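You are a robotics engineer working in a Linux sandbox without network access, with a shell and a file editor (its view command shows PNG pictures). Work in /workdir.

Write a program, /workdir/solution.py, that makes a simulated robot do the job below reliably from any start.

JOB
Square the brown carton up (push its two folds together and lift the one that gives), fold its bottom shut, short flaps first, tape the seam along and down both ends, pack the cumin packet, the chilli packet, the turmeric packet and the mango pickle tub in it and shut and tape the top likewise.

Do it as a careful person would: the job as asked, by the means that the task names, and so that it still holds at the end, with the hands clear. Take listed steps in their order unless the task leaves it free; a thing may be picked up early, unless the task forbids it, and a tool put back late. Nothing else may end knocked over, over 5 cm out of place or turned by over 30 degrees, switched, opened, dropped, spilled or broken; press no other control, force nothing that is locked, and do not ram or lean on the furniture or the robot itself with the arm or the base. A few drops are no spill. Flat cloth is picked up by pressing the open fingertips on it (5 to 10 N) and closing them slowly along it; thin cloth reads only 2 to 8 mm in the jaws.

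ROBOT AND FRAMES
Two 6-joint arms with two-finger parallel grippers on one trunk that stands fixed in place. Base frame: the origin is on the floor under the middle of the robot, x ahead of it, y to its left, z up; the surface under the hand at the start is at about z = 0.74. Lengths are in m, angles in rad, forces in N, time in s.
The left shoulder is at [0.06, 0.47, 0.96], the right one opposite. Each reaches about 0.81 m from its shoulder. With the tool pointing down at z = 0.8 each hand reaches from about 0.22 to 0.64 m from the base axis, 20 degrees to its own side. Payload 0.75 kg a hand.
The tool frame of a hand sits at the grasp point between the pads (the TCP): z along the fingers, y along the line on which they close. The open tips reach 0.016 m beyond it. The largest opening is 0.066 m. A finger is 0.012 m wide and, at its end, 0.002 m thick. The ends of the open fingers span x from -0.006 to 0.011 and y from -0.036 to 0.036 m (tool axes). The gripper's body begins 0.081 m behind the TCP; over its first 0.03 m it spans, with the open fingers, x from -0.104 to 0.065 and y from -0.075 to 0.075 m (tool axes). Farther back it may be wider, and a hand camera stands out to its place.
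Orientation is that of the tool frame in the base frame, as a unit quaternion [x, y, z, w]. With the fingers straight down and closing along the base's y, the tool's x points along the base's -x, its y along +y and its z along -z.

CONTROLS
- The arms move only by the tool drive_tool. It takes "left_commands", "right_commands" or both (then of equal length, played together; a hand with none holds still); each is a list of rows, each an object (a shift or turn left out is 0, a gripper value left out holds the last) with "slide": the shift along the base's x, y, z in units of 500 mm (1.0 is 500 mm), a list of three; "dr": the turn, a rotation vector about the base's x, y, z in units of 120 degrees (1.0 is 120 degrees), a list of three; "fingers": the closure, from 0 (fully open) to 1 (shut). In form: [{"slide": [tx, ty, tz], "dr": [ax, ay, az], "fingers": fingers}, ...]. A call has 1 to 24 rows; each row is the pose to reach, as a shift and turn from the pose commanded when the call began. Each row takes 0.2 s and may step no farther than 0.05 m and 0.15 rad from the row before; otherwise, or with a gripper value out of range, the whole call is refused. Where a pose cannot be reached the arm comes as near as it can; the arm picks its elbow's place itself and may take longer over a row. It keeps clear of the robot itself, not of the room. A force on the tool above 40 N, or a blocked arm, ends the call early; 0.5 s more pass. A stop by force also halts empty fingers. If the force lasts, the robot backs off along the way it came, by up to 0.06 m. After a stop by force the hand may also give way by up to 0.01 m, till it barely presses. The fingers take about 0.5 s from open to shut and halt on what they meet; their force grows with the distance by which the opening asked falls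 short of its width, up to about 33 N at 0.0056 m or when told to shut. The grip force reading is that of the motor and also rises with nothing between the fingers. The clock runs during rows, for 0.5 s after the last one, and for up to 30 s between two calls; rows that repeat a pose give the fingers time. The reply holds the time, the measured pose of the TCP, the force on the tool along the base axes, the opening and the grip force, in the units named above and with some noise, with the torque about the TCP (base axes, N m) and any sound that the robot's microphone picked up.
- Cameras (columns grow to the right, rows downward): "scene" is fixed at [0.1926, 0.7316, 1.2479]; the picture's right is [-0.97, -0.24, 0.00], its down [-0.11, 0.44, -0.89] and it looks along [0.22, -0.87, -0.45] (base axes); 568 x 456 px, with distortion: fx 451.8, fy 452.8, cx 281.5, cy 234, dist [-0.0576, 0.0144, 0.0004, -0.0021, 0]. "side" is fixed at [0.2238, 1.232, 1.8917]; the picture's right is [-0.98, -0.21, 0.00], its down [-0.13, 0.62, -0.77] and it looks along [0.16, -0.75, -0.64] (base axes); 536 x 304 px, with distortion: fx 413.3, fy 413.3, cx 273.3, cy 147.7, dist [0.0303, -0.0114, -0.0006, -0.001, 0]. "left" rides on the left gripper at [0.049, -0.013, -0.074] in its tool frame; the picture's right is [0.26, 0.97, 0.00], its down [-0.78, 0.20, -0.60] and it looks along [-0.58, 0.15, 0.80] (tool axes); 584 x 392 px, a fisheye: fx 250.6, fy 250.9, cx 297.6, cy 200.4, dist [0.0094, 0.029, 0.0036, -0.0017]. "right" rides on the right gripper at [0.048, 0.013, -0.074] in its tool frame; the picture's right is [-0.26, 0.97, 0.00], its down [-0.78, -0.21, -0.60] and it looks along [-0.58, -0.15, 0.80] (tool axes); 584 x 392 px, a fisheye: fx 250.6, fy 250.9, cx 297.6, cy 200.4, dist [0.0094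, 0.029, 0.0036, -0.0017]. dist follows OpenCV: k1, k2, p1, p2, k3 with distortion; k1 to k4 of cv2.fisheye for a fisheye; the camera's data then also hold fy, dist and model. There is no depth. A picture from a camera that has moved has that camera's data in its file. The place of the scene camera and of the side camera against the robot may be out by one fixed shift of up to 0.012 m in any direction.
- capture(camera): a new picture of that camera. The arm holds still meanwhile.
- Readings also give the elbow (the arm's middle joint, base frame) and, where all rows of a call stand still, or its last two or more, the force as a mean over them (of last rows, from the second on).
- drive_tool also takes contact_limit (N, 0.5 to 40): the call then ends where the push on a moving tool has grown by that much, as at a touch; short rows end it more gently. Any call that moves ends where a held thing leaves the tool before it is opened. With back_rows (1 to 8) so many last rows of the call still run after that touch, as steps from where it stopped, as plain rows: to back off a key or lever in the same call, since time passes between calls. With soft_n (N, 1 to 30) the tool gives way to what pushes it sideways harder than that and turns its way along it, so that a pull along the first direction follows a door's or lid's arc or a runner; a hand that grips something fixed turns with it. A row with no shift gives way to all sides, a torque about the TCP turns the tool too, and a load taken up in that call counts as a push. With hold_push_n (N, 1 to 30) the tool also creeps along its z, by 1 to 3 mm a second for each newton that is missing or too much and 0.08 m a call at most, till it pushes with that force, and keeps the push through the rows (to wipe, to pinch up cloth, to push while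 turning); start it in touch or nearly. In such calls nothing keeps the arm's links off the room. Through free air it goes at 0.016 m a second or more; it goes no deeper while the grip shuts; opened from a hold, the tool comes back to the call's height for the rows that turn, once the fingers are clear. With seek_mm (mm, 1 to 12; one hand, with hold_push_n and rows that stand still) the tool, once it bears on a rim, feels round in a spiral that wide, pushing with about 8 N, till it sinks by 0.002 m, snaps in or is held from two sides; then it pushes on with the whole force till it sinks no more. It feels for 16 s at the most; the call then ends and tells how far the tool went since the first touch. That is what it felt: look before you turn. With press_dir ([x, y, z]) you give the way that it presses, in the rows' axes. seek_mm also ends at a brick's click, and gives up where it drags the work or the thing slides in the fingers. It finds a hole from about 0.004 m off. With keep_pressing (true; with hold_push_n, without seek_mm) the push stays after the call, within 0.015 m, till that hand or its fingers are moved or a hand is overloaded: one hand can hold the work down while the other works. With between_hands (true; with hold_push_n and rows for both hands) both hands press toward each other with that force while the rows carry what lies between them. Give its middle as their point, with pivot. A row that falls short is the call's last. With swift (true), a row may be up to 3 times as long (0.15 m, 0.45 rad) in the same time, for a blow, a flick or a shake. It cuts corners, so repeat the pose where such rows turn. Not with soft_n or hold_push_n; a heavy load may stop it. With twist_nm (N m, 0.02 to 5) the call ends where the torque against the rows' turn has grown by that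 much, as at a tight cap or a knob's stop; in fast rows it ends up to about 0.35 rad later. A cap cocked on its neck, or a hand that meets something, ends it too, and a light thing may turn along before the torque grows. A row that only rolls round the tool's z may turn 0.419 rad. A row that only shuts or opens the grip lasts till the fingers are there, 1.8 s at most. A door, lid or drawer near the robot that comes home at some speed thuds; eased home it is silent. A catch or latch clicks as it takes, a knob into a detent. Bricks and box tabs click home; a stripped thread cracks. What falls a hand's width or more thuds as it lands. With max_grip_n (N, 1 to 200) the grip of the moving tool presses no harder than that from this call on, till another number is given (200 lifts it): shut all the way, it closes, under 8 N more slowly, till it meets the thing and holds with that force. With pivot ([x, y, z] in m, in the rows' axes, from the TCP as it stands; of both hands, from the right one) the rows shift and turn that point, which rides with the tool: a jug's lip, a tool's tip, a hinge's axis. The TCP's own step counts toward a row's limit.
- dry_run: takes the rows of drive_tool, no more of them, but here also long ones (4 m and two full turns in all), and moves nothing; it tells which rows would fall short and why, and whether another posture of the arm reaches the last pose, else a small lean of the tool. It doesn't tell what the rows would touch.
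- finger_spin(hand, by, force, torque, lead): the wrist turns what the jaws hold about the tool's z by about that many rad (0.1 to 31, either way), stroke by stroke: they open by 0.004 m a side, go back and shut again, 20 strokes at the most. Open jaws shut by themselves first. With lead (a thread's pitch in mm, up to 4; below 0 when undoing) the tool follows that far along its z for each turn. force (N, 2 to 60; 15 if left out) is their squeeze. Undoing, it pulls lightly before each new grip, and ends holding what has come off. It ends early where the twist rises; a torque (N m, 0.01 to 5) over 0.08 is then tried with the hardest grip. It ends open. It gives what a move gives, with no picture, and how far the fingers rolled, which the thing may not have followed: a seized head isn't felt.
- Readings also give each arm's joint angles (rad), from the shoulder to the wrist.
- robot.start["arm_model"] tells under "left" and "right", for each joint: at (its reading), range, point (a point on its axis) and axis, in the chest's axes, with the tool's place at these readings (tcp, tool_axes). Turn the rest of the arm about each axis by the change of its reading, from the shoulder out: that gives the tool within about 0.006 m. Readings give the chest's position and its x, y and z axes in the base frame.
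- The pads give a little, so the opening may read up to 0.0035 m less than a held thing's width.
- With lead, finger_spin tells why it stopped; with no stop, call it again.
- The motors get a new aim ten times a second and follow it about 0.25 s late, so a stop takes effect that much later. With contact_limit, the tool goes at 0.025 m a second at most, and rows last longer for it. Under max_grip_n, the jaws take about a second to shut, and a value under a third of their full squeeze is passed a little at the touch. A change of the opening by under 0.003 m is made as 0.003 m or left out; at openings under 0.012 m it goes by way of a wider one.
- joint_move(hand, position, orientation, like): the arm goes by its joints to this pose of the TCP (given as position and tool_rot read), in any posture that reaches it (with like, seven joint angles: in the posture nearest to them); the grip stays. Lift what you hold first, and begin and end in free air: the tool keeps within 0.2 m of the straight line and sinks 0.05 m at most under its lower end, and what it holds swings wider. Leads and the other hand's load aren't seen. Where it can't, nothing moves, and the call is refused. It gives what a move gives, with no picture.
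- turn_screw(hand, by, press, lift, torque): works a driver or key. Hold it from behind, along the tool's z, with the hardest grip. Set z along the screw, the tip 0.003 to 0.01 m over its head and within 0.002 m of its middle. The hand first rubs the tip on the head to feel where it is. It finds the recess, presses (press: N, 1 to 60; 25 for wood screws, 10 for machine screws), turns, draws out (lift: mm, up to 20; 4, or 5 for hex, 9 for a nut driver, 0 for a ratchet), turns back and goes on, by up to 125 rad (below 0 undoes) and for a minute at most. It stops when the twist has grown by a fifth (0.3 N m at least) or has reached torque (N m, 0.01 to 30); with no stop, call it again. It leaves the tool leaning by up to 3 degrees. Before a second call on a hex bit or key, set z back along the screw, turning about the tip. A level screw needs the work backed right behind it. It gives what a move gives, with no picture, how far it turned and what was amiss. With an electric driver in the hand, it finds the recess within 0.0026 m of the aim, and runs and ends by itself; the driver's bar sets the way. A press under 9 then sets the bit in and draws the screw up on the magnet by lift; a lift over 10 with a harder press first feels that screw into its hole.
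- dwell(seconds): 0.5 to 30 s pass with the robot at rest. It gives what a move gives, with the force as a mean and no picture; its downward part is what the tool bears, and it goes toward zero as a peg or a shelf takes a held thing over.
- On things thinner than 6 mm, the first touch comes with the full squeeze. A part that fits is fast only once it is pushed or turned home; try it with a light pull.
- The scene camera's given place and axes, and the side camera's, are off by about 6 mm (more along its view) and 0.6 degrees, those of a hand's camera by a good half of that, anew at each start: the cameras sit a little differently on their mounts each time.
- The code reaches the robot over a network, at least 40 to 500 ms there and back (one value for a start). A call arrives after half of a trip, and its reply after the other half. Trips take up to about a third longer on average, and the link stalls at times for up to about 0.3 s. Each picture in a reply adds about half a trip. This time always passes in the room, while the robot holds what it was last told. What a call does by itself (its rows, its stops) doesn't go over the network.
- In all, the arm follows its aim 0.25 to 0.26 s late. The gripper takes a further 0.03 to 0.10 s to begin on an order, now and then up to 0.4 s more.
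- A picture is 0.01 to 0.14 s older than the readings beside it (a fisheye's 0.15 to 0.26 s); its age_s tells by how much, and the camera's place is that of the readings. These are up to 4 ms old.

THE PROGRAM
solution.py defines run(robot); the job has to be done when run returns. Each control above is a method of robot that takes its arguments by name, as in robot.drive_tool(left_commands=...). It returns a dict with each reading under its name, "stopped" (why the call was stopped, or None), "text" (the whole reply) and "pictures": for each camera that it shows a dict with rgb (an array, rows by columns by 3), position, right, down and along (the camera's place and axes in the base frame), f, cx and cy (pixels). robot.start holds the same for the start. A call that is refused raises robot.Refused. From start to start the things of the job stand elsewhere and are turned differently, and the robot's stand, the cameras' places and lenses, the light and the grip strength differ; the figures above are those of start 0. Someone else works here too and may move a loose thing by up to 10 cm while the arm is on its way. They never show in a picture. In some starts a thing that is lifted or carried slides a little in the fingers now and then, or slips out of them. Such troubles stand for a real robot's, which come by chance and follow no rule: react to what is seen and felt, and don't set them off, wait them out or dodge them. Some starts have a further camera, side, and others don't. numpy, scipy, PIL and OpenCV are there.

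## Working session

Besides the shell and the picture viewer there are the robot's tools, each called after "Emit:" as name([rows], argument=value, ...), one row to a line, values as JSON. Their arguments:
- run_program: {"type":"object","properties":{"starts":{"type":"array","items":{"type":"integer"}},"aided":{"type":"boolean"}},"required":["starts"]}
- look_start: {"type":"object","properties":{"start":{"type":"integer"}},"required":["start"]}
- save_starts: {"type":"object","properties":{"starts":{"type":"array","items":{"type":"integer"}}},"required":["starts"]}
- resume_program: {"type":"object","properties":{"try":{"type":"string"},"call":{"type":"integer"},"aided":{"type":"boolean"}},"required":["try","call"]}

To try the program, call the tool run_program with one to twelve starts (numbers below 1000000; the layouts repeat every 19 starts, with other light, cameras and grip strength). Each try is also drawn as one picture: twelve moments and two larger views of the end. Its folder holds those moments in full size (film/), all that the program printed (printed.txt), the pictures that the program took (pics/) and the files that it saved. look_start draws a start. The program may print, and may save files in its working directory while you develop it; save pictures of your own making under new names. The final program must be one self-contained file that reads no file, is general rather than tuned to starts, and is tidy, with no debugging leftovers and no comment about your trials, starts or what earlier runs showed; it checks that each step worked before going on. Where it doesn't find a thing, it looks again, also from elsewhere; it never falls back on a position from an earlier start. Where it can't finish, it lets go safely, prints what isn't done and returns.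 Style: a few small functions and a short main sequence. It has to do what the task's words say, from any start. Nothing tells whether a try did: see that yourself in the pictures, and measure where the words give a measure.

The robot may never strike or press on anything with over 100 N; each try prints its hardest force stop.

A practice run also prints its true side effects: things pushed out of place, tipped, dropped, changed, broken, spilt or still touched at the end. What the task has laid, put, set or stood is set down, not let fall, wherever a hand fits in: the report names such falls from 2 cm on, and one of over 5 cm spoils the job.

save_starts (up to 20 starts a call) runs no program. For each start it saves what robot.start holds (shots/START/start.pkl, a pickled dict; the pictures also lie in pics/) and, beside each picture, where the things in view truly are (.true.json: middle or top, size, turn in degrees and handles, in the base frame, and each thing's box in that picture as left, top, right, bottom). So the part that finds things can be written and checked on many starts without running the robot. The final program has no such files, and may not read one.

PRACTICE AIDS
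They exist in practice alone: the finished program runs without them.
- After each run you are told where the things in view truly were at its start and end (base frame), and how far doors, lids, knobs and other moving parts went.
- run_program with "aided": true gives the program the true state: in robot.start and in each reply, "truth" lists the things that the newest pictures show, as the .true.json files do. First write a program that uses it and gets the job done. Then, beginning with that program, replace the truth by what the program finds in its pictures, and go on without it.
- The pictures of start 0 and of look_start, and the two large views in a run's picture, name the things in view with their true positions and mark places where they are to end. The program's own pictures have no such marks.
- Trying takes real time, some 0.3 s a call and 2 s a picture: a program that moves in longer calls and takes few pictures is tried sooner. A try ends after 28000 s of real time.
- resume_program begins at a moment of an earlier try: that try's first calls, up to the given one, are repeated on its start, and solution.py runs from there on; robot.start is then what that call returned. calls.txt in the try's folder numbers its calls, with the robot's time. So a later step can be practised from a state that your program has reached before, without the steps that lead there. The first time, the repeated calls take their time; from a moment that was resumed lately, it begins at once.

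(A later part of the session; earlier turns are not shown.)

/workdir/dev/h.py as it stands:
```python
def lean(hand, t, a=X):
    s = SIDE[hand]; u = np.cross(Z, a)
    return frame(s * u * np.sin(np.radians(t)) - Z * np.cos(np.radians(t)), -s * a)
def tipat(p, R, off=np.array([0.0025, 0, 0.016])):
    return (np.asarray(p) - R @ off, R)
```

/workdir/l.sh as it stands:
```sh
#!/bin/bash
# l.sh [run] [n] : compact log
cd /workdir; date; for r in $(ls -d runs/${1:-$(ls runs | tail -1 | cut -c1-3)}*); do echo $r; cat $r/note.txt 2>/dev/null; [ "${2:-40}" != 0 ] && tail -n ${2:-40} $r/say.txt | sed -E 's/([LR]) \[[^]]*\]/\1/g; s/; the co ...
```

Emit:
resume_program(try="023_start4", call=66, aided=true)

```text
start 4: the program ran to its end; ended at 180 s after 15 calls; force stops 0; side effects: parcel front bottom is still touched; picture: runs/025_start4/film.png
truly, at the start (base frame, m): brown carton middle [0.324, 0.039, 0.742], turned -80.0 degrees; cumin packet middle [0.566, 0.149, 0.758], turned -139.0 degrees; brown carton inside top [0.28, 0.032, 0.818], turned -80.0 degrees; chilli packet middle [0.566, 0.027, 0.758], turned -84.0 degrees; turmeric packet middle [0.535, -0.048, 0.758], turned -87.0 degrees; mango pickle tub middle [0.61, -0.126, 0.774], turned 177.0 degrees; brown carton back wall middle [0.349, -0.108, 0.751], turned to 178.0 degrees (shut 90.0, open 0.0); brown carton back bottom flap middle [0.261, -0.123, 0.751], turned to 0.0 degrees (shut 90.0, open 0.0); brown carton back top flap middle [0.437, -0.093, 0.751], turned to 0.0 degrees (shut 90.0, open 0.0); brown carton front bottom flap middle [0.236, 0.024, 0.742], turned to 0.0 degrees (shut 90.0, open 0.0); brown carton left wall middle [0.319, 0.069, 0.748], turned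 to 2.0 degrees (shut 90.0, open 0.0); brown carton left bottom flap middle [0.235, 0.055, 0.748], turned to 0.0 degrees (shut 90.0, open 0.0); brown carton front top flap middle [0.411, 0.054, 0.742], turned to 0.0 degrees (shut 90.0, open 0.0); blue tape gun middle [0.453, -0.262, 0.769], turned -3.0 degrees; brown carton left top flap middle [0.402, 0.083, 0.748], turned to 0.0 degrees (shut 90.0, open 0.0)
truly, at the end (base frame, m): brown carton middle [0.392, 0.066, 0.866], turned 158.0 degrees; cumin packet middle [0.566, 0.149, 0.758], turned -139.0 degrees; brown carton inside top [0.364, -0.005, 0.911], turned 158.0 degrees; chilli packet middle [0.566, 0.027, 0.758], turned -84.0 degrees; turmeric packet middle [0.535, -0.048, 0.758], turned -87.0 degrees; mango pickle tub middle [0.61, -0.126, 0.774], turned 177.0 degrees; brown carton front bottom flap middle [0.392, 0.065, 0.955], turned to 1.9 degrees (shut 90.0, open 0.0); brown carton back bottom flap middle [0.333, -0.074, 0.955], turned to 1.5 degrees (shut 90.0, open 0.0); brown carton back wall middle [0.333, -0.075, 0.866], turned to 90.9 degrees (shut 90.0, open 0.0); brown carton left bottom flap middle [0.429, -0.031, 0.927], turned to 69.6 degrees (shut 90.0, open 0.0); brown carton left wall middle [0.462, -0.045, 0.866], turned to 89.1 degrees (shut 90.0, open 0.0); brown carton right bottom flap middle [0.292, 0.024, 0.936], turned to 54.1 degrees (shut 90.0, open 0.0); brown carton back top flap middle [0.333, -0.075, 0.778], turned to 0.0 degrees (shut 90.0, open 0.0); brown carton right wall middle [0.264, 0.036, 0.866], turned to 89.1 degrees (shut 90.0, open 0.0); brown carton front top flap middle [0.392, 0.066, 0.778], turned to 1.0 degrees (shut 90.0, open 0.0); brown carton left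 top flap middle [0.462, -0.045, 0.782], turned to 0.0 degrees (shut 90.0, open 0.0)
truly, parts that move: brown carton back wall turns from 90 (shut) to 0 (open) degrees: 178 at the start, 90.8 to 178 on the way, 90.9 at the end; brown carton back bottom flap turns from 90 (shut) to 0 (open) degrees: 0 at the start, -0.6 to 3.5 on the way, 1.5 at the end; brown carton back top flap turns from 90 (shut) to 0 (open) degrees: 0 at the start, 0 to 0.5 on the way, 0 at the end; brown carton front bottom flap turns from 90 (shut) to 0 (open) degrees: 0 at the start, -2.1 to 5.5 on the way, 1.9 at the end; brown carton left wall turns from 90 (shut) to 0 (open) degrees: 2 at the start, 2 to 89.2 on the way, 89.1 at the end; brown carton left bottom flap turns from 90 (shut) to 0 (open) degrees: 0 at the start, 0 to 69.7 on the way, 69.6 at the end; brown carton front top flap turns from 90 (shut) to 0 (open) degrees: 0 at the start, 0 to 1.5 on the way, 1 at the end; brown carton left top flap turns from 90 (shut) to 0 (open) degrees: 0 at the start, 0 to 0 on the way, 0 at the end
```

```bash
cd /workdir; ./l.sh
```

```text
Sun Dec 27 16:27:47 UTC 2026
runs/025_start4
long {'left bottom': 70, 'right bottom': 54, 'front bottom': 2} {'left bottom': 70, 'right bottom': 54}
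#68 155s L e[0,-1,-2] 1d F[-5,8,-3] o46 R e[1,-0,-2] 0d F[-4,-3,-3] o0 C [0.257, 0.117, 0.866] -104 90 lbf=69.7 lw=88.3 rbf=54.3 
#69 156s L e[0,1,-0] 1d F[0,-0,3] o46 C [0.257, 0.117, 0.866] -104 90 lbf=69.7 lw=88.3 rbf=54.3 
#70 158s L e[2,1,-1] 0d F[1,-1,4] o2 C [0.254, 0.118, 0.866] -102 90 lbf=69.6 lw=87.6 rbf=54.2 
#71 162s L e[-2,-2,1] 0d F[-9,10,-3] o2 C [0.337, 0.047, 0.871] -179 89 fbf=-2.1 lbf=69.6 lw=87.4 rbf=54.2 
#72 163s L e[0,-3,1] 1d F[-0,-0,1] o46 C [0.339, 0.046, 0.866] -179 90 lbf=69.5 lw=87.2 rbf=54.0 
#73 164s L e[-0,-3,-1] 0d F[-7,10,-5] o46 C [0.339, 0.046, 0.866] -179 90 lbf=69.5 lw=87.2 rbf=54.0 
(array([ 0.341, -0.031,  0.   ]), -179.0)
#74 168s L e[-1,2,3] 1d F[-0,-2,3] o0 R e[0,0,-0] 0d F[-9,-3,-2] o0 C [0.339, 0.046, 0.866] -179 90 lbf=69.5 lw=87.2 rbf=54.0 
#75 170s L e[3,0,-2] 0d F[1,-0,5] o0 R e[1,-2,0] 0d F[2,0,4] o0 C [0.339, 0.046, 0.866] -179 90 lbf=69.5 lw=87.2 rbf=54.0 
#76 171s L e[6,6,-0] 1d F[-6,14,0] o0 R e[5,-6,-2] 1d F[-8,-13,-1] o0 C [0.338, 0.048, 0.867] -180 90 bbf=3.4 fbf=5.5 lbf=69.5 lw=89.2 rbf=54.0 
#77 173s L e[47,40,-5] 6d F[-6,33,1] o0 R e[30,-34,-10] 5d F[-11,-36,-1] o0 C [0.353, 0.054, 0.867] 174 90 bbf=3.5 fbf=5.5 lbf=69.5 lw=89.2 rbf=54.1 
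#78 174s L e[65,60,22] 8d F[7,-4,0] o0 R e[33,-47,10] 5d F[6,4,-3] o0 C [0.377, 0.06, 0.866] 166 90 bbf=1.8 fbf=2.5 lbf=69.5 lw=89.0 rbf=54.1 stopped in row 4 (left hand): the arm was blocked (hand on something outside)
#80 180s L e[75,10,-21] 10d F[6,-3,1] o0 R e[26,14,-30] 5d F[4,1,-0] o0 C [0.392, 0.067, 0.866] 158 90 fbf=1.9 lbf=69.6 lw=89.1 rbf=54.1 stopped in row 7 (left hand): the arm was blocked (hand on something outside)
```

```bash
cd /workdir; ls; cat src/10_motion.py; cat mk.sh l.sh
```

```text
__pycache__
dev
l.sh
mk.sh
pics
runs
shots
solution.py
src
start0
tmp
v.sh
import cv2
import numpy as np
from scipy.optimize import least_squares
from scipy.spatial.transform import Rotation

HANDS = ('left', 'right')
TABLE = 0.74
X, Y, Z = np.eye(3)


class Failed(Exception):
    """A step that could not be done."""


# ---------------------------------------------------------------- geometry

def unit(v):
    v = np.asarray(v, float)
    return v / np.linalg.norm(v)


def turn(axis, degrees):
    return Rotation.from_rotvec(np.radians(degrees) * np.asarray(axis, float)).as_matrix()


def rotmat(v):
    return Rotation.from_rotvec(v).as_matrix()


def rotvec(R):
    return Rotation.from_matrix(R).as_rotvec()


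def frame(z, y):
    """Tool axes with the fingers along z, closing along y."""
    z = unit(z)
    y = unit(y - z * np.dot(y, z))
    return np.column_stack([np.cross(y, z), y, z])


def wrap(angle):
    return (angle + np.pi) % (2 * np.pi) - np.pi


# ---------------------------------------------------------------- arm model

SIDE = {'left': -1.0, 'right': 1.0}
UPPER, UPPER_BEND, FOREARM, HAND = 0.30585, 0.19595, 0.3, 0.1997
JOINT_LOW = np.array([-3.05, -1.81, 0.22, -3.05, -1.83, -3.05])
JOINT_HIGH = np.array([3.05, 1.22, 3.10, 3.05, 2.19, 3.05])
JOINT_PLAY = np.array([0.0044, 0.012, 0.009, 0.003, 0.003, 0.005])
JOINT_SAG = np.array([0.0, 0.044, 0.023, 0.066, 0.054, 0.017])
JOINT_STIFFNESS = np.array([68.0, 220.0, 260.0, 120.0, 150.0, 40.0])


def shoulder(hand):
    return np.array([0.06, -0.47 * SIDE[hand], 0.96])


def about_z(a):
    c, s = np.cos(a), np.sin(a)
    return np.array([[c, -s, 0], [s, c, 0], [0, 0, 1.0]])


def about_y(a):
    c, s = np.cos(a), np.sin(a)
    return np.array([[c, 0, s], [0, 1.0, 0], [-s, 0, c]])


def chain(hand, q):
    """Tool pose, and the axis and a point of each joint."""
    s, base = SIDE[hand], shoulder(hand)
    waist = about_z(s * q[0])
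    elbow = base + UPPER * (waist @ about_y(q[1] + UPPER_BEND))[:, 2]
    forearm = waist @ about_y(q[1] + q[2])
    wrist = elbow + FOREARM * forearm[:, 2]
    rolled = forearm @ about_z(s * q[3])
    R = rolled @ about_y(q[4]) @ about_z(s * q[5])
    axes = np.array([s * Z, waist[:, 1], waist[:, 1], s * forearm[:, 2], rolled[:, 1], s * R[:, 2]])
    return wrist + HAND * R[:, 2], R, axes, np.array([base, base, elbow, wrist, wrist, wrist])


def joints_for(hand, p, R, like=None):
    """Joint angles for a tool pose (nearest to like), or None if it is too far."""
    s, w = SIDE[hand], p - HAND * R[:, 2] - shoulder(hand)
    heading, out = np.arctan2(w[1], w[0]), np.hypot(w[0], w[1])
    cosine = (w @ w - UPPER ** 2 - FOREARM ** 2) / (2 * UPPER * FOREARM)
    if abs(cosine) > 1:
        return None
    bend = np.arccos(cosine)
    lean = np.arctan2(out, w[2]) - np.arctan2(FOREARM * np.sin(bend), UPPER + FOREARM * cosine)
    M = (about_z(heading) @ about_y(lean + bend)).T @ R
    roll, spin = np.arctan2(M[1, 2], M[0, 2]), np.arctan2(M[2, 1], -M[2, 0])
    pitch = np.arccos(np.clip(M[2, 2], -1, 1))
    arm = [s * heading, lean - UPPER_BEND, bend + UPPER_BEND]
    options = [np.array(arm + [s * roll, pitch, s * spin]),
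               np.array(arm + [s * wrap(roll + np.pi), -pitch, s * wrap(spin + np.pi)])]
    like = np.array(arm + [0, 0.3, 0]) if like is None else like
    return min(options, key=lambda q: np.abs(q - like).sum())


def joint_margin(q):
    return -1.0 if q is None else np.minimum(q - JOINT_LOW, JOINT_HIGH - q).min()


def sag(hand, q):
    """How far the joints give under the hand's weight."""
    _, R, axes, points = chain(hand, q)
    weight_at = points[3] + 0.1 * R[:, 2] - 0.012 * R[:, 0]
    return JOINT_SAG * np.einsum('ij,ij->i', np.cross(weight_at - points, -Z), axes)


def give(hand, q, push):
    """How far the joints give when the tool pushes with this force."""
    p, _, axes, points = chain(hand, q)
    return np.einsum('ij,ij->i', np.cross(p - points, push), axes) / JOINT_STIFFNESS


class Arm:
    """Turns wanted tool poses into commands that allow for the joints' play and sag."""

    def __init__(self, hand, reply):
        self.hand = hand
        self.read(reply)
        self.play = np.zeros(6)
        self.shift, self.twist = np.zeros(3), np.eye(3)
        self.rest()

    def read(self, reply):
        get = lambda key: np.array(reply[f'{self.hand}_{key}'], float)
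        self.p, self.R = get('position'), Rotation.from_quat(get('tool_rot')).as_matrix()
        self.joints = np.delete(get('joint angles'), 2)
        self.force, self.opening = get('force'), float(get('opening'))

    def rest(self):
        """Takes the pose that is read as the wanted one."""
        self.aim, self.q = (self.p, self.R, np.zeros(3)), self.joints
        self.sent = chain(self.hand, self.q - sag(self.hand, self.q))[:2]

    def command(self, p, R, push):
        self.aim = (p, R, push)
        p, R = p + self.shift, self.twist @ R
        q = joints_for(self.hand, p, R, self.q)
        if q is None:
            raise Failed(f'the {self.hand} hand cannot reach {np.round(p, 3)}')
        self.play = np.clip(self.play + 5 * (q - self.q), -JOINT_PLAY, JOINT_PLAY)
        self.q = q
        return chain(self.hand, q + self.play - sag(self.hand, q) + give(self.hand, q, push))[:2]

    def learn(self):
        """Takes what a move through free air fell short into the next commands."""
        self.shift = np.clip(self.shift + self.aim[0] - self.p, -0.03, 0.03)
        self.twist = rotmat(np.clip(rotvec(self.aim[1] @ self.R.T @ self.twist), -0.12, 0.12))
        q = joints_for(self.hand, self.aim[0] + self.shift, self.twist @ self.aim[1], self.q)
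        self.q = self.q if q is None else q

    def error(self):
        return np.linalg.norm(self.aim[0] - self.p)


class Rig:
    """Both arms and the cameras."""

    def __init__(self, robot):
        self.robot, self.reply = robot, robot.start
        self.arm = {hand: Arm(hand, robot.start) for hand in HANDS}

    def take(self, reply):
        self.reply = reply
        for arm in self.arm.values():
            arm.read(reply)

    def send(self, poses, fingers, options):
        rows = {}
        for hand, path in poses.items():
            p0, R0 = self.arm[hand].sent
            grip = {'fingers': float(fingers[hand])} if hand in fingers else {}
            rows[f'{hand}_commands'] = [dict(slide=((p - p0) / 0.5).tolist(),
                                             dr=(rotvec(R @ R0.T) / np.radians(120)).tolist(), **grip)
                                        for p, R in path]
        self.take(self.robot.drive_tool(**rows, **options))
        for hand, path in poses.items():
            self.arm[hand].sent = path[-1]

    def follow(self, paths, fingers={}, free=True, **options):
        """Plays equally long lists of close poses; returns why it was stopped, or None."""
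        poses = {hand: [self.arm[hand].command(*pose) for pose in path] for hand, path in paths.items()}
        poses = subdivide(poses, {hand: self.arm[hand].sent for hand in poses})
        for k in range(0, len(next(iter(poses.values()))), 24):
            self.send({hand: path[k:k + 24] for hand, path in poses.items()}, fingers, options)
            if self.reply['stopped']:
                for hand in poses:
                    self.arm[hand].rest()
                return self.reply['stopped']
        for hand in paths if free is True else free or ():
            self.arm[hand].learn()

    def move(self, left=None, right=None, fingers={}, step=0.035, spin=0.11, **options):
        """Straight moves through poses (position, axes[, push]); None keeps the last; two hands go in step."""
        ways = {hand: way for hand, way in zip(HANDS, (left, right)) if way}
        last = {hand: self.arm[hand].aim for hand in ways}
        paths = {hand: [] for hand in ways}
        for k in range(max(map(len, ways.values()))):
            goal = {hand: [old if new is None else np.asarray(new, float)
                           for old, new in zip(last[hand], (*way[min(k, len(way) - 1)], np.zeros(3)))]
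                    for hand, way in ways.items()}
            count = max(steps_between(last[hand], goal[hand], step, spin) for hand in ways)
            for hand in ways:
                paths[hand] += between(last[hand], goal[hand], count)
            last = goal
        return self.follow(paths, fingers, **options)

    def go(self, hand, *way, fingers=None, **options):
        return self.move(**{hand: way or [(None, None)]}, fingers={} if fingers is None else {hand: fingers}, **options)

    def look(self, camera):
        return Camera(self.robot.capture(camera=camera)['pictures'][camera])


def steps_between(a, b, step, spin):
    far = max(np.linalg.norm(b[0] - a[0]) / step, np.linalg.norm(rotvec(b[1] @ a[1].T)) / spin,
              *(np.linalg.norm(new - old) / 5 for old, new in zip(a[2:], b[2:])))
    return max(1, int(np.ceil(far - 1e-6)))


def between(a, b, count):
    v = rotvec(b[1] @ a[1].T)
    return [(a[0] + (b[0] - a[0]) * t, rotmat(v * t) @ a[1], *(old + (new - old) * t for old, new in zip(a[2:], b[2:])))
            for t in np.arange(1, count + 1) / count]


def subdivide(paths, last):
    """Splits the rows that are longer than the controller takes."""
    out = {hand: [] for hand in paths}
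    for k in range(len(next(iter(paths.values())))):
        count = max(steps_between(last[hand], path[k], 0.049, 0.147) for hand, path in paths.items())
        for hand, path in paths.items():
            out[hand] += between(last[hand], path[k], count)
        last = {hand: path[k] for hand, path in paths.items()}
    return out


#!/bin/bash
# mk.sh [-r RUN CALL] files...
cd /workdir; RES=""
if [ "$1" = "-r" ]; then RES=$(python3 - "$2" "$3" <<'PY'
import sys,pickle,base64,glob
n=int(sys.argv[2]); L=pickle.load(open(f'runs/{sys.argv[1]}/log.pkl','rb'))
e=[e for e in L if e['n']<=n and 'state' in e][-1]
print(f"RESUME = ({n}, {base64.b64encode(pickle.dumps((e['state'],e['memo'],e['TRUTH'])))!r})")
PY
); shift 3; fi
{ cat src/[0-8]*.py dev/dbg.py dev/h.py "$@"; echo "$RES"; } > solution.py; python3 -m py_compile solution.py; date
#!/bin/bash
# l.sh [run] [n] : compact log
cd /workdir; date; for r in $(ls -d runs/${1:-$(ls runs | tail -1 | cut -c1-3)}*); do echo $r; cat $r/note.txt 2>/dev/null; [ "${2:-40}" != 0 ] && tail -n ${2:-40} $r/say.txt | sed -E 's/([LR]) \[[^]]*\]/\1/g; s/; the commanded pose is now the measured one//' | cut -c1-220; done; true
```

```bash
cd /workdir; cat dev/dbg.py dev/h.py dev/h2.py dev/s1.py dev/e11.py dev/e12.py
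```

```text
# ---- development logging (never part of the final program)
import pickle, traceback
def say(*a):
    with open('say.txt', 'a') as f: print(*a, file=f)
def r3(x, n=3): return np.round(np.asarray(x, float), n).tolist()
LOG = []; TRUTH = {}; NCALL = [0]
def _note(o):
    for t in o.get('truth') or []: TRUTH[t['name'].replace('brown carton ', '')] = dict(t, n=NCALL[0])
def _extra(o):
    return ' | '.join(l for l in o['text'].split('\n') if not l.startswith(('left_', 'right_', 'chest', 'time_s', 'left joints', 'right joints', 'stops so far', 'truth')))[:230]
def tline():
    c = TRUTH.get('brown carton')
    if not c: return ''
    return f"C {c['centre']} {c['yaw']:.0f} {c.get('tilt')} " + ' '.join(f"{''.join(w[0] for w in k.split())}={v['now']:.1f}" for k, v in sorted(TRUTH.items()) if 'now' in v and v['n'] == NCALL[0] and (abs(v['now']) > 1.5) and k not in ('back wall', 'right wall'))
class Spy:
    def __init__(s, robot): s.r = robot; s.start = robot.start; s.Refused = robot.Refused; _note(robot.start)
    def __getattr__(s, name):
        def call(**kw):
            o = getattr(s.r, name)(**kw); NCALL[0] += 1; _note(o)
            LOG.append(dict(n=NCALL[0], name=name, kw=kw, o={k: v for k, v in o.items() if k != 'pictures'}, pic=(o.get('pictures') or {}).get(kw.get('camera')), cam=kw.get('camera')))
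            return o
        return call
_follow = Rig.follow
def _logged(s, paths, fingers={}, free=True, **options):
    aims = {h: v[-1] for h, v in paths.items()}
    out = _follow(s, paths, fingers, free, **options)
    line = f"#{NCALL[0]} {s.reply['time_s']:.0f}s"
    for h in HANDS if BOTH[0] else aims:
        p, R = aims.get(h, s.arm[h].aim)[:2]
        a = s.arm[h]
        line += f" {h[0].upper()} {r3(p)} e{r3((a.p - p) * 1000, 0)} {np.degrees(np.linalg.norm(rotvec(a.R @ R.T))):.0f}d F{r3(a.force, 0)} o{a.opening*1000:.0f}".replace('.0,', ',').replace('.0]', ']').replace(', ', ',')
    _state(s); LOG[-1]['TRUTH'] = dict(TRUTH)
    if not QUIET[0]: say(line, tline(), _extra(s.reply))
    return out
Rig.follow = _logged
def _state(rig):
    LOG[-1]['state'] = {h: dict(a.__dict__) for h, a in rig.arm.items()}
    LOG[-1]['memo'] = pickle.dumps(MEMO)
MEMO = {}; QUIET = [False]; BOTH = [False]
def note(*a):
    with open("note.txt", "a") as f: print(*a, file=f)
def run(robot):
    if 'RESUME' in globals(): NCALL[0] = RESUME[0]
    rig = Rig(Spy(robot))
    if 'RESUME' in globals():
        import base64
        st, memo, truth = pickle.loads(base64.b64decode(RESUME[1]))
        MEMO.update(pickle.loads(memo))
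        for k, v in truth.items(): TRUTH.setdefault(k, v)
        for h, d in st.items(): rig.arm[h].__dict__.update(d)
        rig.take(robot.start)
    try: trial(rig)
    except Exception: say(traceback.format_exc()); print(traceback.format_exc()[-300:])
    pickle.dump(LOG, open('log.pkl', 'wb'))
def lean(hand, t, a=X):
    s = SIDE[hand]; u = np.cross(Z, a)
    return frame(s * u * np.sin(np.radians(t)) - Z * np.cos(np.radians(t)), -s * a)
def tipat(p, R, off=np.array([0.0025, 0, 0.016])):
    return (np.asarray(p) - R @ off, R)
def cpos():
    c = np.array(TRUTH['brown carton']['centre']); c[2] = TABLE; return c
def drag(rig, goal):
    for _ in range(3):
        c = cpos(); yaw = TRUTH['brown carton']['yaw'] + 90; d = goal - c
        if np.linalg.norm(d) < 0.012 and abs(yaw) < 3: return
        def poses(c, yaw, dz):
            a = turn(Z, yaw) @ X; u = np.cross(Z, a)
            return [tipat(c + u * 0.05 + Z * (0.008 + dz), lean('left', 20, a))], [tipat(c - u * 0.10 + Z * (0.012 + dz), lean('right', 20, a))]
        rig.move(*poses(c, yaw, 0.06), fingers={'left': 0.3, 'right': 0.3})
        rig.move(*poses(c, yaw, 0.012))
        rig.move(*poses(c, yaw, -0.001), free=False, step=0.01)
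        rig.move(*poses(goal + unit(d) * 0.008, 0, -0.001), free=False, step=0.012, spin=0.05)
        rig.move(*poses(goal, 0, 0.04), free=False)
def edge_pose(hand, kind, t, w, fold, gap, z):
    """pose whose lowest fingertip corner is at height z and whose pushing tip is gap outside the fold"""
    s = SIDE[hand]
    R = lean(hand, t) if kind == 'a' else frame(s * Y * np.sin(np.radians(t)) - Z * np.cos(np.radians(t)), Y)
    C = np.array([[x, y, 0.016] for x in (-0.006, 0.011) for y in (-w / 2 - 0.003, -w / 2, w / 2, w / 2 + 0.003)]) @ R.T
    low = C[:, 2].min(); near = C[C[:, 2] < low + 0.009]
    return np.array([fold[0], fold[1] - s * gap - s * (s * near[:, 1]).max(), TABLE + z - low]), R
def vee(c, alpha, t, w, b, out=0.0, down=0.0):
    """right hand: lower fingertip on the right wall, b from the fold"""
    a, t = np.radians(alpha), np.radians(t)
    tip = c + np.array([0, -0.105 - (0.15 - b) * np.cos(a) - out * np.sin(a), 0.003 + (0.15 - b) * np.sin(a) - out * np.cos(a) - down])
    R = frame(Y * np.sin(t) - Z * np.cos(t), Y)
    return tip - R @ [0.0025, -w / 2, 0.016], R
def feel_down(rig, hands, step=0.003, most=0.03):
    """lowers the hands in small steps till each bears on something"""
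    todo = list(hands)
    for _ in range(int(most / step)):
        rig.move(**{h: [(rig.arm[h].aim[0] - Z * step, None)] for h in todo}, free=False)
        todo = [h for h in todo if not (rig.arm[h].p[2] - rig.arm[h].aim[0][2] > 0.0015 and rig.arm[h].force[2] > 9)]
        if not todo: return True
def fold_at(alpha):
    a = np.radians(alpha)
    return np.array([0, -0.15 * np.cos(a), 0.15 * np.sin(a)])
def arc_push(alpha, force):
    d = Y * 0.21 - fold_at(alpha)
    return unit(d) * force
def open_up(rig):
    gy = TRUTH['blue tape gun']['centre'][1]
    QUIET[0] = True; drag(rig, np.array([0.335, gy + 0.35, TABLE])); BOTH[0] = True
    c = cpos(); l, r = rig.arm['left'], rig.arm['right']
    L = lambda gap, z: [edge_pose('left', 'u', 45, 0, c + Y * 0.105, gap, z)]
    Rr = lambda gap, z: [edge_pose('right', 'a', 31, 0, c - Y * 0.255, gap, z)]
    rig.move(L(0.008, 0.04), Rr(0.010, 0.05), fingers={'left': 1, 'right': 1})
    rig.move(L(0.008, 0.009), Rr(0.010, 0.009), step=0.015)
    feel_down(rig, HANDS)
    z = r.p[2] - Rr(0, 0)[0][0][2] + 0.001
    rig.move(None, Rr(0.010, z + 0.001), free=False)
    rig.go('right', *Rr(0.006, z), step=0.004)
    for k in range(8):
        rig.go('right', (r.aim[0] + Y * 0.008 + Z * (Rr(0, z)[0][0][2] - r.p[2]) * 0.6, None), free=False, step=0.004)
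        if r.aim[0][1] - r.p[1] > 0.007: break
    hinge = r.p - fold_at(2); QUIET[0] = False
    rig.move([(None, None, -Y * 10)], [(r.p, None, Y * 15)], free=False)
    for al, f in ((10, 20), (20, 18), (35, 15), (50, 14)):
        rig.move([(None, None, -Y * f * 0.7)], [(hinge + fold_at(al), None, arc_push(al, f))], free=False, step=0.008)
    MEMO['hinge'] = hinge; MEMO['stop'] = l.aim[:2]
    return hinge

def square(rig):
    hinge = open_up(rig); l, r = rig.arm['left'], rig.arm['right']; R0 = r.aim[1]
    rig.move([(None, None, -Y * 4)], [(hinge + fold_at(al), None, arc_push(al, 7)) for al in (60, 70, 80, 88)], free=False, step=0.014)
    rig.move([(None, None)], [(hinge + fold_at(90), None, Y * 4 - Z * 11)], free=False, step=0.014)
    B = hinge + R0 @ [-0.005, 0, 0.016]; MEMO['B'] = B; say('B', r3(B), r3(cpos() + [0, -0.105, 0.0035]))
    Rl = frame(-Y * np.sin(np.radians(36)) - Z * np.cos(np.radians(36)), Y)
    top = lambda al, dz: tipat(np.array([B[0], B[1] + 0.075, TABLE + 0.007 + dz]) + fold_at(al), Rl)
    rig.go('left', (l.aim[0] + Y * 0.02 + Z * 0.015, None), (l.aim[0] + Y * 0.05 + Z * 0.17, None), top(94, 0.03), top(94, 0.012))
    feel_down(rig, ['left'])
    dz = l.p[2] - top(90, 0)[0][2]
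    rig.move([(*top(al, dz), -Z * 8) for al in (100, 104)], [(hinge + fold_at(al), None, Y * 3 - Z * 3) for al in (96, 100)], free=False, step=0.012)
    rig.go('right', (r.p + [0, -0.02, 0.015], None), (r.p + [0, -0.1, 0.05], None), free=False)
    BOTH[0] = False
    rig.go('left', *[(*top(al, dz), -Z * 8) for al in (112, 120, 128, 136)], free=False, step=0.012)
    rig.robot.dwell(seconds=3)
    rig.go('left', *[(*top(al, dz + up), -Z * f) for al, up, f in ((125, 0, 4), (112, 0, 3), (100, 0.002, 0), (94, 0.008, 0), (94, 0.04, 0))], free=False, step=0.016)
    note('rest', TRUTH['left wall']['now'], r3(cpos()))
def clamp_pose(hand, mid, half, roll, yaw=0):
    s = SIDE[hand]; Q = turn(Z, yaw)
    R = Q @ turn(Y, roll - 60) @ frame(s * Y, s * Z)
    return tipat(mid - Q @ Y * s * half, R)
def stand_up(rig):
    l, r = rig.arm['left'], rig.arm['right']
    al = TRUTH['left wall']['now']; yaw = TRUTH['brown carton']['yaw'] + 90
    mid = cpos() + Z * 0.09 - Y * 0.087 / np.tan(np.radians(al))
    P = lambda mid, half, roll, yaw=0, f=0: [[(*clamp_pose(h, mid, half, roll, yaw), turn(Z, yaw) @ Y * SIDE[h] * f)] for h in HANDS]
    BOTH[0] = True
    rig.move(*P(mid + Z * 0.12, 0.15, 0, yaw), fingers={'left': 0, 'right': 0})
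    rig.move(*P(mid, 0.135, 0, yaw))
    rig.move(*P(mid, 0.106, 0, yaw, 8), free=False, step=0.008)
    high = mid + Z * 0.085
    rig.move(*P(mid + Z * 0.03, 0.106, 0, yaw, 8), free=False, step=0.015)
    rig.move(*P(high, 0.106, 25, 0, 8), free=False, step=0.015)
    rig.move(*P(high, 0.106, 90, 0, 8), free=False, step=0.015)
    low = np.array([0.35, high[1] - 0.03, TABLE + 0.1255])
    rig.move(*P(low + Z * 0.012, 0.106, 90, 0, 8), free=False, step=0.015)
    rig.move(*P(low - Z * 0.002, 0.106, 90, 0, 8), free=False, step=0.005)
    rig.move(*P(low, 0.15, 90, 0, 0), free=False, step=0.01)
def flap_pose(hand, hinge, inward, angle, radius, t, off=0.0):
    a = np.radians(angle)
    along, normal = Z * np.cos(a) + inward * np.sin(a), Z * np.sin(a) - inward * np.cos(a)
    R = frame(inward * np.sin(np.radians(t)) - Z * np.cos(np.radians(t)), np.cross(Z, inward))
    C = np.array([[-0.005, 0, 0.016], [0.010, 0, 0.016]]) @ R.T
    return hinge + along * radius + normal * (0.0035 + off) - C[np.argmin(C @ normal)], R
def flaps(): return {k.replace(' flap', ''): round(v['now']) for k, v in TRUTH.items() if 'flap' in k and abs(v['now']) > 2}
def box():
    t = TRUTH['inside']
    return np.array(t['top']) * [1, 1, 0], t['yaw']
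def swing(rig, goal):
    c, yaw = box(); by = -(yaw + 180); by = (by + 180) % 360 - 180
    pose = lambda c, a, z: (c + turn(Z, a) @ Y * 0.0765 + Z * z, turn(Z, a) @ frame(-Z, Y))
    rig.move([(rig.arm['left'].p * [1, 1, 0] + Z * 1.05, None), pose(c, -by, 1.03)], [([0.33, -0.25, 1.02], frame(-Z, Y))], fingers={'left': 0.3})
    rig.go('left', pose(c, -by, 0.975), step=0.015)
    rig.go('left', fingers=1, free=False)
    rig.go('left', *[pose(c + (goal - c) * t, -by * (1 - t), 0.977) for t in np.linspace(0.1, 1, 10)], free=False, step=0.015, spin=0.08)
    rig.go('left', fingers=0.3, free=False)
    rig.go('left', pose(goal, 0, 1.03))
def long_flaps(rig, rim, hold=3):
    c, yaw = box(); u = turn(Z, (yaw + 90) % 180 - 90) @ Y
    def go(L, **k):
        Q = [[flap_pose(h, c + Z * rim - u * SIDE[h] * 0.075, u * SIDE[h], a, 0.046, 47, off) for h in HANDS] for a, off in L]
        return rig.move([q[0] for q in Q], [q[1] for q in Q], **k)
    rig.move([(flap_pose('left', c + Z * 1.0 + u * 0.075, -u, 0, 0.046, 47, 0.04))], [(flap_pose('right', c + Z * 1.0 - u * 0.075, u, 0, 0.046, 47, 0.04))], fingers={'left': 1, 'right': 1})
    go([(0, 0.02)])
    for L in ([(0, 0.003), (15, 0)], [(30, 0), (45, 0)], [(60, 0), (75, 0), (92, -0.002)]):
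        if go(L, free=False, step=0.01): break
    rig.robot.dwell(seconds=hold); a = flaps()
    go([(70, 0), (50, 0.005), (30, 0.02)], free=False, step=0.015); note('long', a, flaps())
def trial(rig):
    square(rig)
    stand_up(rig)
    rig.look('scene')
def trial(rig):

    swing(rig, np.array([0.335, -0.02, 0])); say(box())
    BOTH[0] = True
    long_flaps(rig, 0.916)
    rig.look('scene')
```

```bash
cd /workdir; cat dev/off.py src/20_camera.py dev/e7.py dev/reach.py; ls runs 2>/dev/null | tail -30; ls -d */
```

```text
import sys, glob, json, pickle, os
from PIL import Image
for _f in sorted(glob.glob('/workdir/src/[0-8]*.py')): exec(compile(open(_f).read(),_f,'exec'))
Cam=Camera
np.set_printoptions(linewidth=200,suppress=True,precision=4)
def r3(x, n=3): return np.round(np.asarray(x, float), n).tolist()
def loadpic(path):
    d = json.load(open(path.replace('.png', '.json'))); d['rgb'] = np.array(Image.open(path).convert('RGB')); return d
def draw(cam, segs, scale=1.5, col=(255, 0, 255), img=None, gain=1.0):
    if img is None:
        img = cv2.resize(np.clip(cam.rgb * gain, 0, 255).astype(np.uint8), None, fx=scale, fy=scale, interpolation=cv2.INTER_CUBIC)
    for a, b in segs:
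        P = np.linspace(a, b, 16); uv = (cam.project(P) + 0.5) * scale - 0.5
        if np.abs(uv).max() < 1e4: cv2.polylines(img, [np.round(uv * 16).astype(np.int32)], False, col, 1, cv2.LINE_AA, 4)
    return img
def sheet(imgs, out, cols=3):
    H = max(i.shape[0] for i in imgs); W = max(i.shape[1] for i in imgs); rows = (len(imgs) + cols - 1) // cols
    m = np.zeros((H * rows, W * cols, 3), np.uint8)
    for k, i in enumerate(imgs): m[(k // cols) * H:(k // cols) * H + i.shape[0], (k % cols) * W:(k % cols) * W + i.shape[1]] = i
    Image.fromarray(m).save(out)
def loop(P): return [(P[i], P[(i + 1) % len(P)]) for i in range(len(P))]
def lastrun(): return sorted(glob.glob('/workdir/runs/*'))[-1]
def rectify(cam, o, ex, ey, xr, yr, res=0.0004, gain=1.0, grid=0.02):
    xs = np.arange(xr[0], xr[1], res); ys = np.arange(yr[0], yr[1], res)
    X = np.asarray(o) + xs[None, :, None] * np.asarray(ex) + ys[:, None, None] * np.asarray(ey)
    uv = cam.project(X).astype(np.float32)
    im = cv2.remap(np.clip(cam.rgb * gain, 0, 255).astype(np.uint8), uv[..., 0], uv[..., 1], cv2.INTER_CUBIC)
    if grid:
        ov = im.copy()
        for g in np.arange(np.ceil(xr[0] / grid), xr[1] / grid):
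            i = int(round((g * grid - xr[0]) / res)); cv2.line(ov, (i, 0), (i, len(ys)), (255, 0, 0), 1)
        for g in np.arange(np.ceil(yr[0] / grid), yr[1] / grid):
            i = int(round((g * grid - yr[0]) / res)); cv2.line(ov, (0, i), (len(xs), i), (255, 0, 0), 1)
        im = cv2.addWeighted(im, 0.7, ov, 0.3, 0)
        for g in np.arange(np.ceil(xr[0] / grid), xr[1] / grid):
            cv2.putText(im, f'{g*grid*1000:.0f}', (int((g * grid - xr[0]) / res) + 1, 10), 0, 0.35, (255, 255, 0), 1)
        for g in np.arange(np.ceil(yr[0] / grid), yr[1] / grid):
            cv2.putText(im, f'{g*grid*1000:.0f}', (1, int((g * grid - yr[0]) / res) - 1), 0, 0.35, (255, 255, 0), 1)
    return im
def plot(series, w=260, h=200, title='', rng=None):
    im = np.full((h, w, 3), 255, np.uint8); A = np.vstack([np.c_[x, y] for x, y in series])
    lo, hi = (A.min(0), A.max(0)) if rng is None else (np.array(rng[0]), np.array(rng[1]))
    T = lambda P: ((P - lo) / (hi - lo + 1e-9) * [w - 20, -(h - 30)] + [10, h - 10]).astype(np.int32)
    cv2.line(im, tuple(T(np.array([lo[0], 0]))), tuple(T(np.array([hi[0], 0]))), (200, 200, 200))
    for (x, y), c in zip(series, [(255, 0, 0), (0, 150, 0), (0, 0, 255), (200, 120, 0), (150, 0, 150), (0, 150, 150)] * 5):
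        P = T(np.c_[x, y]); cv2.polylines(im, [P], False, c, 1, cv2.LINE_AA)
        for p in P: cv2.circle(im, tuple(p), 1, c, -1)
    cv2.putText(im, f'{title} y {lo[1]:.3g}..{hi[1]:.3g}', (2, 12), 0, 0.4, (0, 0, 0), 1)
    return im

def log(run=None): return pickle.load(open((run or lastrun())+'/log.pkl','rb'))
def shots(run=None, out='/workdir/tmp/a.png', cols=3, scale=0.9, sel=None, cams=None, gain=1.4):
    P=[e for e in log(run) if e['cam'] and (cams is None or e['cam'] in cams)]
    if sel is not None: P=[P[i] for i in sel] if not isinstance(sel,slice) else P[sel]
    ims=[]
    for e in P:
        im=draw(Cam(e['pic']),[],scale,gain=gain); cv2.putText(im,f"#{e['n']} {e['cam']}",(4,14),0,0.5,(255,255,0),1); ims.append(im)
    sheet(ims,out,cols)

class Camera:
    def __init__(s, pic, p=None, R=None):
        s.pic = pic; s.rgb = pic['rgb']
        s.p = np.array(pic['position'], float) if p is None else p
        s.R = Rotation.from_matrix(np.column_stack([pic['right'], pic['down'], pic['along']])).as_matrix() if R is None else R
        s.f = np.array([pic['f'], pic.get('fy', pic['f'])]); s.c = np.array([pic['cx'], pic['cy']])
        s.k = np.array(pic.get('dist', np.zeros(5)), float); s.fish = pic.get('model') == 'fisheye'
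    def project(s, X):
        Y = (np.asarray(X, float) - s.p) @ s.R
        if s.fish:
            r = np.hypot(Y[..., 0], Y[..., 1]) + 1e-12; t = np.arctan2(r, Y[..., 2]); t2 = np.minimum(t * t, 3.0); k = s.k
            xy = Y[..., :2] * (t * (1 + t2 * (k[0] + t2 * (k[1] + t2 * (k[2] + t2 * k[3])))) / r)[..., None]
        else:
            z = np.maximum(Y[..., 2], 1e-3); x, y = Y[..., 0] / z, Y[..., 1] / z; r2 = np.minimum(x * x + y * y, 2.0); k = s.k
            g = 1 + r2 * (k[0] + r2 * (k[1] + r2 * k[4]))
            xy = np.stack([x * g + 2 * k[2] * x * y + k[3] * (r2 + 2 * x * x), y * g + k[2] * (r2 + 2 * y * y) + 2 * k[3] * x * y], -1)
        return xy * s.f + s.c
    def rays(s, uv):
        uv = np.asarray(uv, float); sh = uv.shape[:-1]; uv = uv.reshape(-1, 2)
        m = (uv - s.c) / s.f
        if s.fish:
            d = np.hypot(*m.T) + 1e-12; t = d.copy(); k = s.k
            for _ in range(8):
                t2 = t * t; t = d / (1 + t2 * (k[0] + t2 * (k[1] + t2 * (k[2] + t2 * k[3]))))
            Y = np.column_stack([m * (np.sin(t) / d)[:, None], np.cos(t)])
        else:
            m = cv2.undistortPoints(m[:, None], np.eye(3), s.k)[:, 0]
            Y = np.column_stack([m, np.ones(len(m))]); Y /= np.linalg.norm(Y, axis=1)[:, None]
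        return (Y @ s.R.T).reshape(*sh, 3)
    def on_plane(s, uv, z):
        d = s.rays(uv)
        return s.p + d * ((z - s.p[2]) / d[..., 2])[..., None]
def gunframe(gx, gz):
    gx = unit(gx); gz = unit(gz); return np.column_stack([gx, np.cross(gz, gx), gz])
ROLLER = np.array([0.141, -0.051, 0.0])
def gunline():
    t = TRUTH['blue tape gun']; say('   gun', t['centre'], t['yaw'], t['tilt'], t['handles'], {k: v for k, v in TRUTH.items() if 'tape' in k and k != 'blue tape gun'})
def trial(rig):
    a = rig.arm['right']
    t = TRUTH['blue tape gun']; c, h = np.array(t['centre']), np.array(t['handles'][0])
    G = turn(X, 10) @ gunframe(-Z, -Y)
    rol = c + G @ ROLLER
    off = G.T @ (a.p - rol); IN = G.T @ a.R
    at = lambda p, th: (np.asarray(p) + (GG := turn(Y, th) @ gunframe(-Z, -Y)) @ off, GG @ IN)
    z0 = 0.7525 + 0.0115; y = -0.05
    rig.move([([0.38, 0.07, 0.83], frame([0, -1, -1.2], X))], [at([0.38, y, z0 + 0.02], 36)]); gunline()
    rig.go('right', at([0.38, y, z0 - 0.03], 36), free=False, step=0.005); rig.robot.dwell(seconds=2)
    gunline(); rig.look('left')
    rig.go('right', at([0.31, y, z0 - 0.03], 36), free=False, step=0.005); gunline(); rig.look('left')
    rig.go('right', at([0.31, y, z0 + 0.02], 0), free=False, step=0.01); gunline(); rig.look('left')
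    rig.go('right', at([0.33, y, z0 - 0.03], 0), free=False, step=0.005)
    rig.go('right', at([0.42, y, z0 - 0.03], 0), free=False, step=0.005); gunline(); rig.look('left')
    rig.go('right', at([0.47, y, z0 + 0.02], -70), free=False, step=0.01)
    rig.go('right', at([0.47, y, z0 - 0.03], -70), free=False, step=0.005); gunline(); rig.robot.dwell(seconds=2)
    rig.go('right', at([0.40, y, z0 - 0.03], -70), free=False, step=0.005); gunline(); rig.look('left')
    rig.go('right', at([0.40, y, z0 + 0.05], -70), free=False, step=0.01); gunline(); rig.look('left')
exec(open('/workdir/dev/off.py').read())
def gunframe(gx, gz):
    gx = unit(gx); gz = unit(gz); return np.column_stack([gx, np.cross(gz, gx), gz])
GRIP = np.array([-0.055, -0.017, -0.004]); ROLLER = np.array([0.141, -0.051, 0.0])
def path(c, psi, top, PHI, l0, l1):
    IN = frame([np.sin(np.radians(PHI)), 0, -np.cos(np.radians(PHI))], Y)
    s = turn(Z, psi) @ X; gz = np.cross(s, Z); c = np.array([c[0], c[1], top])
    at = lambda u, z, lean: ((c + s * u + Z * z) + (G := turn(-gz, lean) @ gunframe(-Z, gz)) @ (GRIP - ROLLER), G @ IN)
    K = [(0.117, -0.05, l0), (0.117, 0.012, l0), (0.05, 0.012, -10), (-0.105, 0.012, l1), (-0.117, -0.05, l1), (-0.13, -0.06, l1 + 25)]
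    return [at(*(np.array(a) + (np.array(b) - a) * t)) for a, b in zip(K, K[1:]) for t in np.linspace(0, 1, 8)]
def check(hand, P):
    out = []
    q0 = joints_for(hand, *P[0])
    if q0 is None: return 'unreach'
    alt = q0.copy(); alt[3] = wrap(q0[3] + np.pi); alt[4] = -q0[4]; alt[5] = wrap(q0[5] + np.pi)
    for q in (q0, alt):
        Q = []
        for p, R in P:
            q = joints_for(hand, p, R, q)
            if q is None: return 'unreach2'
            Q.append(q)
        Q = np.array(Q); reach = max(np.linalg.norm(p - HAND * R[:, 2] - shoulder(hand)) for p, R in P)
        out.append(f"m{min(joint_margin(q) for q in Q):.2f} q4 {Q[:,3].min():.1f}..{Q[:,3].max():.1f} q5 {Q[:,4].min():.2f}..{Q[:,4].max():.2f} q6 {Q[:,5].min():.1f}..{Q[:,5].max():.1f}")
    return f'r{reach:.2f} ' + ' | '.join(out)
if __name__ == '__main__':
  for cy in (0.0, 0.08):
    for psi in (0, -20, -40, -60):
        for top in (0.848, 0.92):
            for l0 in (0,25):
                print(cy, psi, top, l0, check('right', path((0.34, cy), psi, top, 35, l0, -60)))
012_start1
013_start1
014_start1
014_start20
015_start1
015_start20
016_start1
016_start20
016_start3
016_start39
017_start1
017_start20
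017_start3
017_start5
018_start1
018_start3
018_start5
019_start1
019_start2
019_start20
019_start4
020_start1
020_start4
021_start1
021_start4
022_start1
022_start4
023_start4
024_start4
025_start4
__pycache__/
dev/
pics/
runs/
shots/
src/
start0/
tmp/
```

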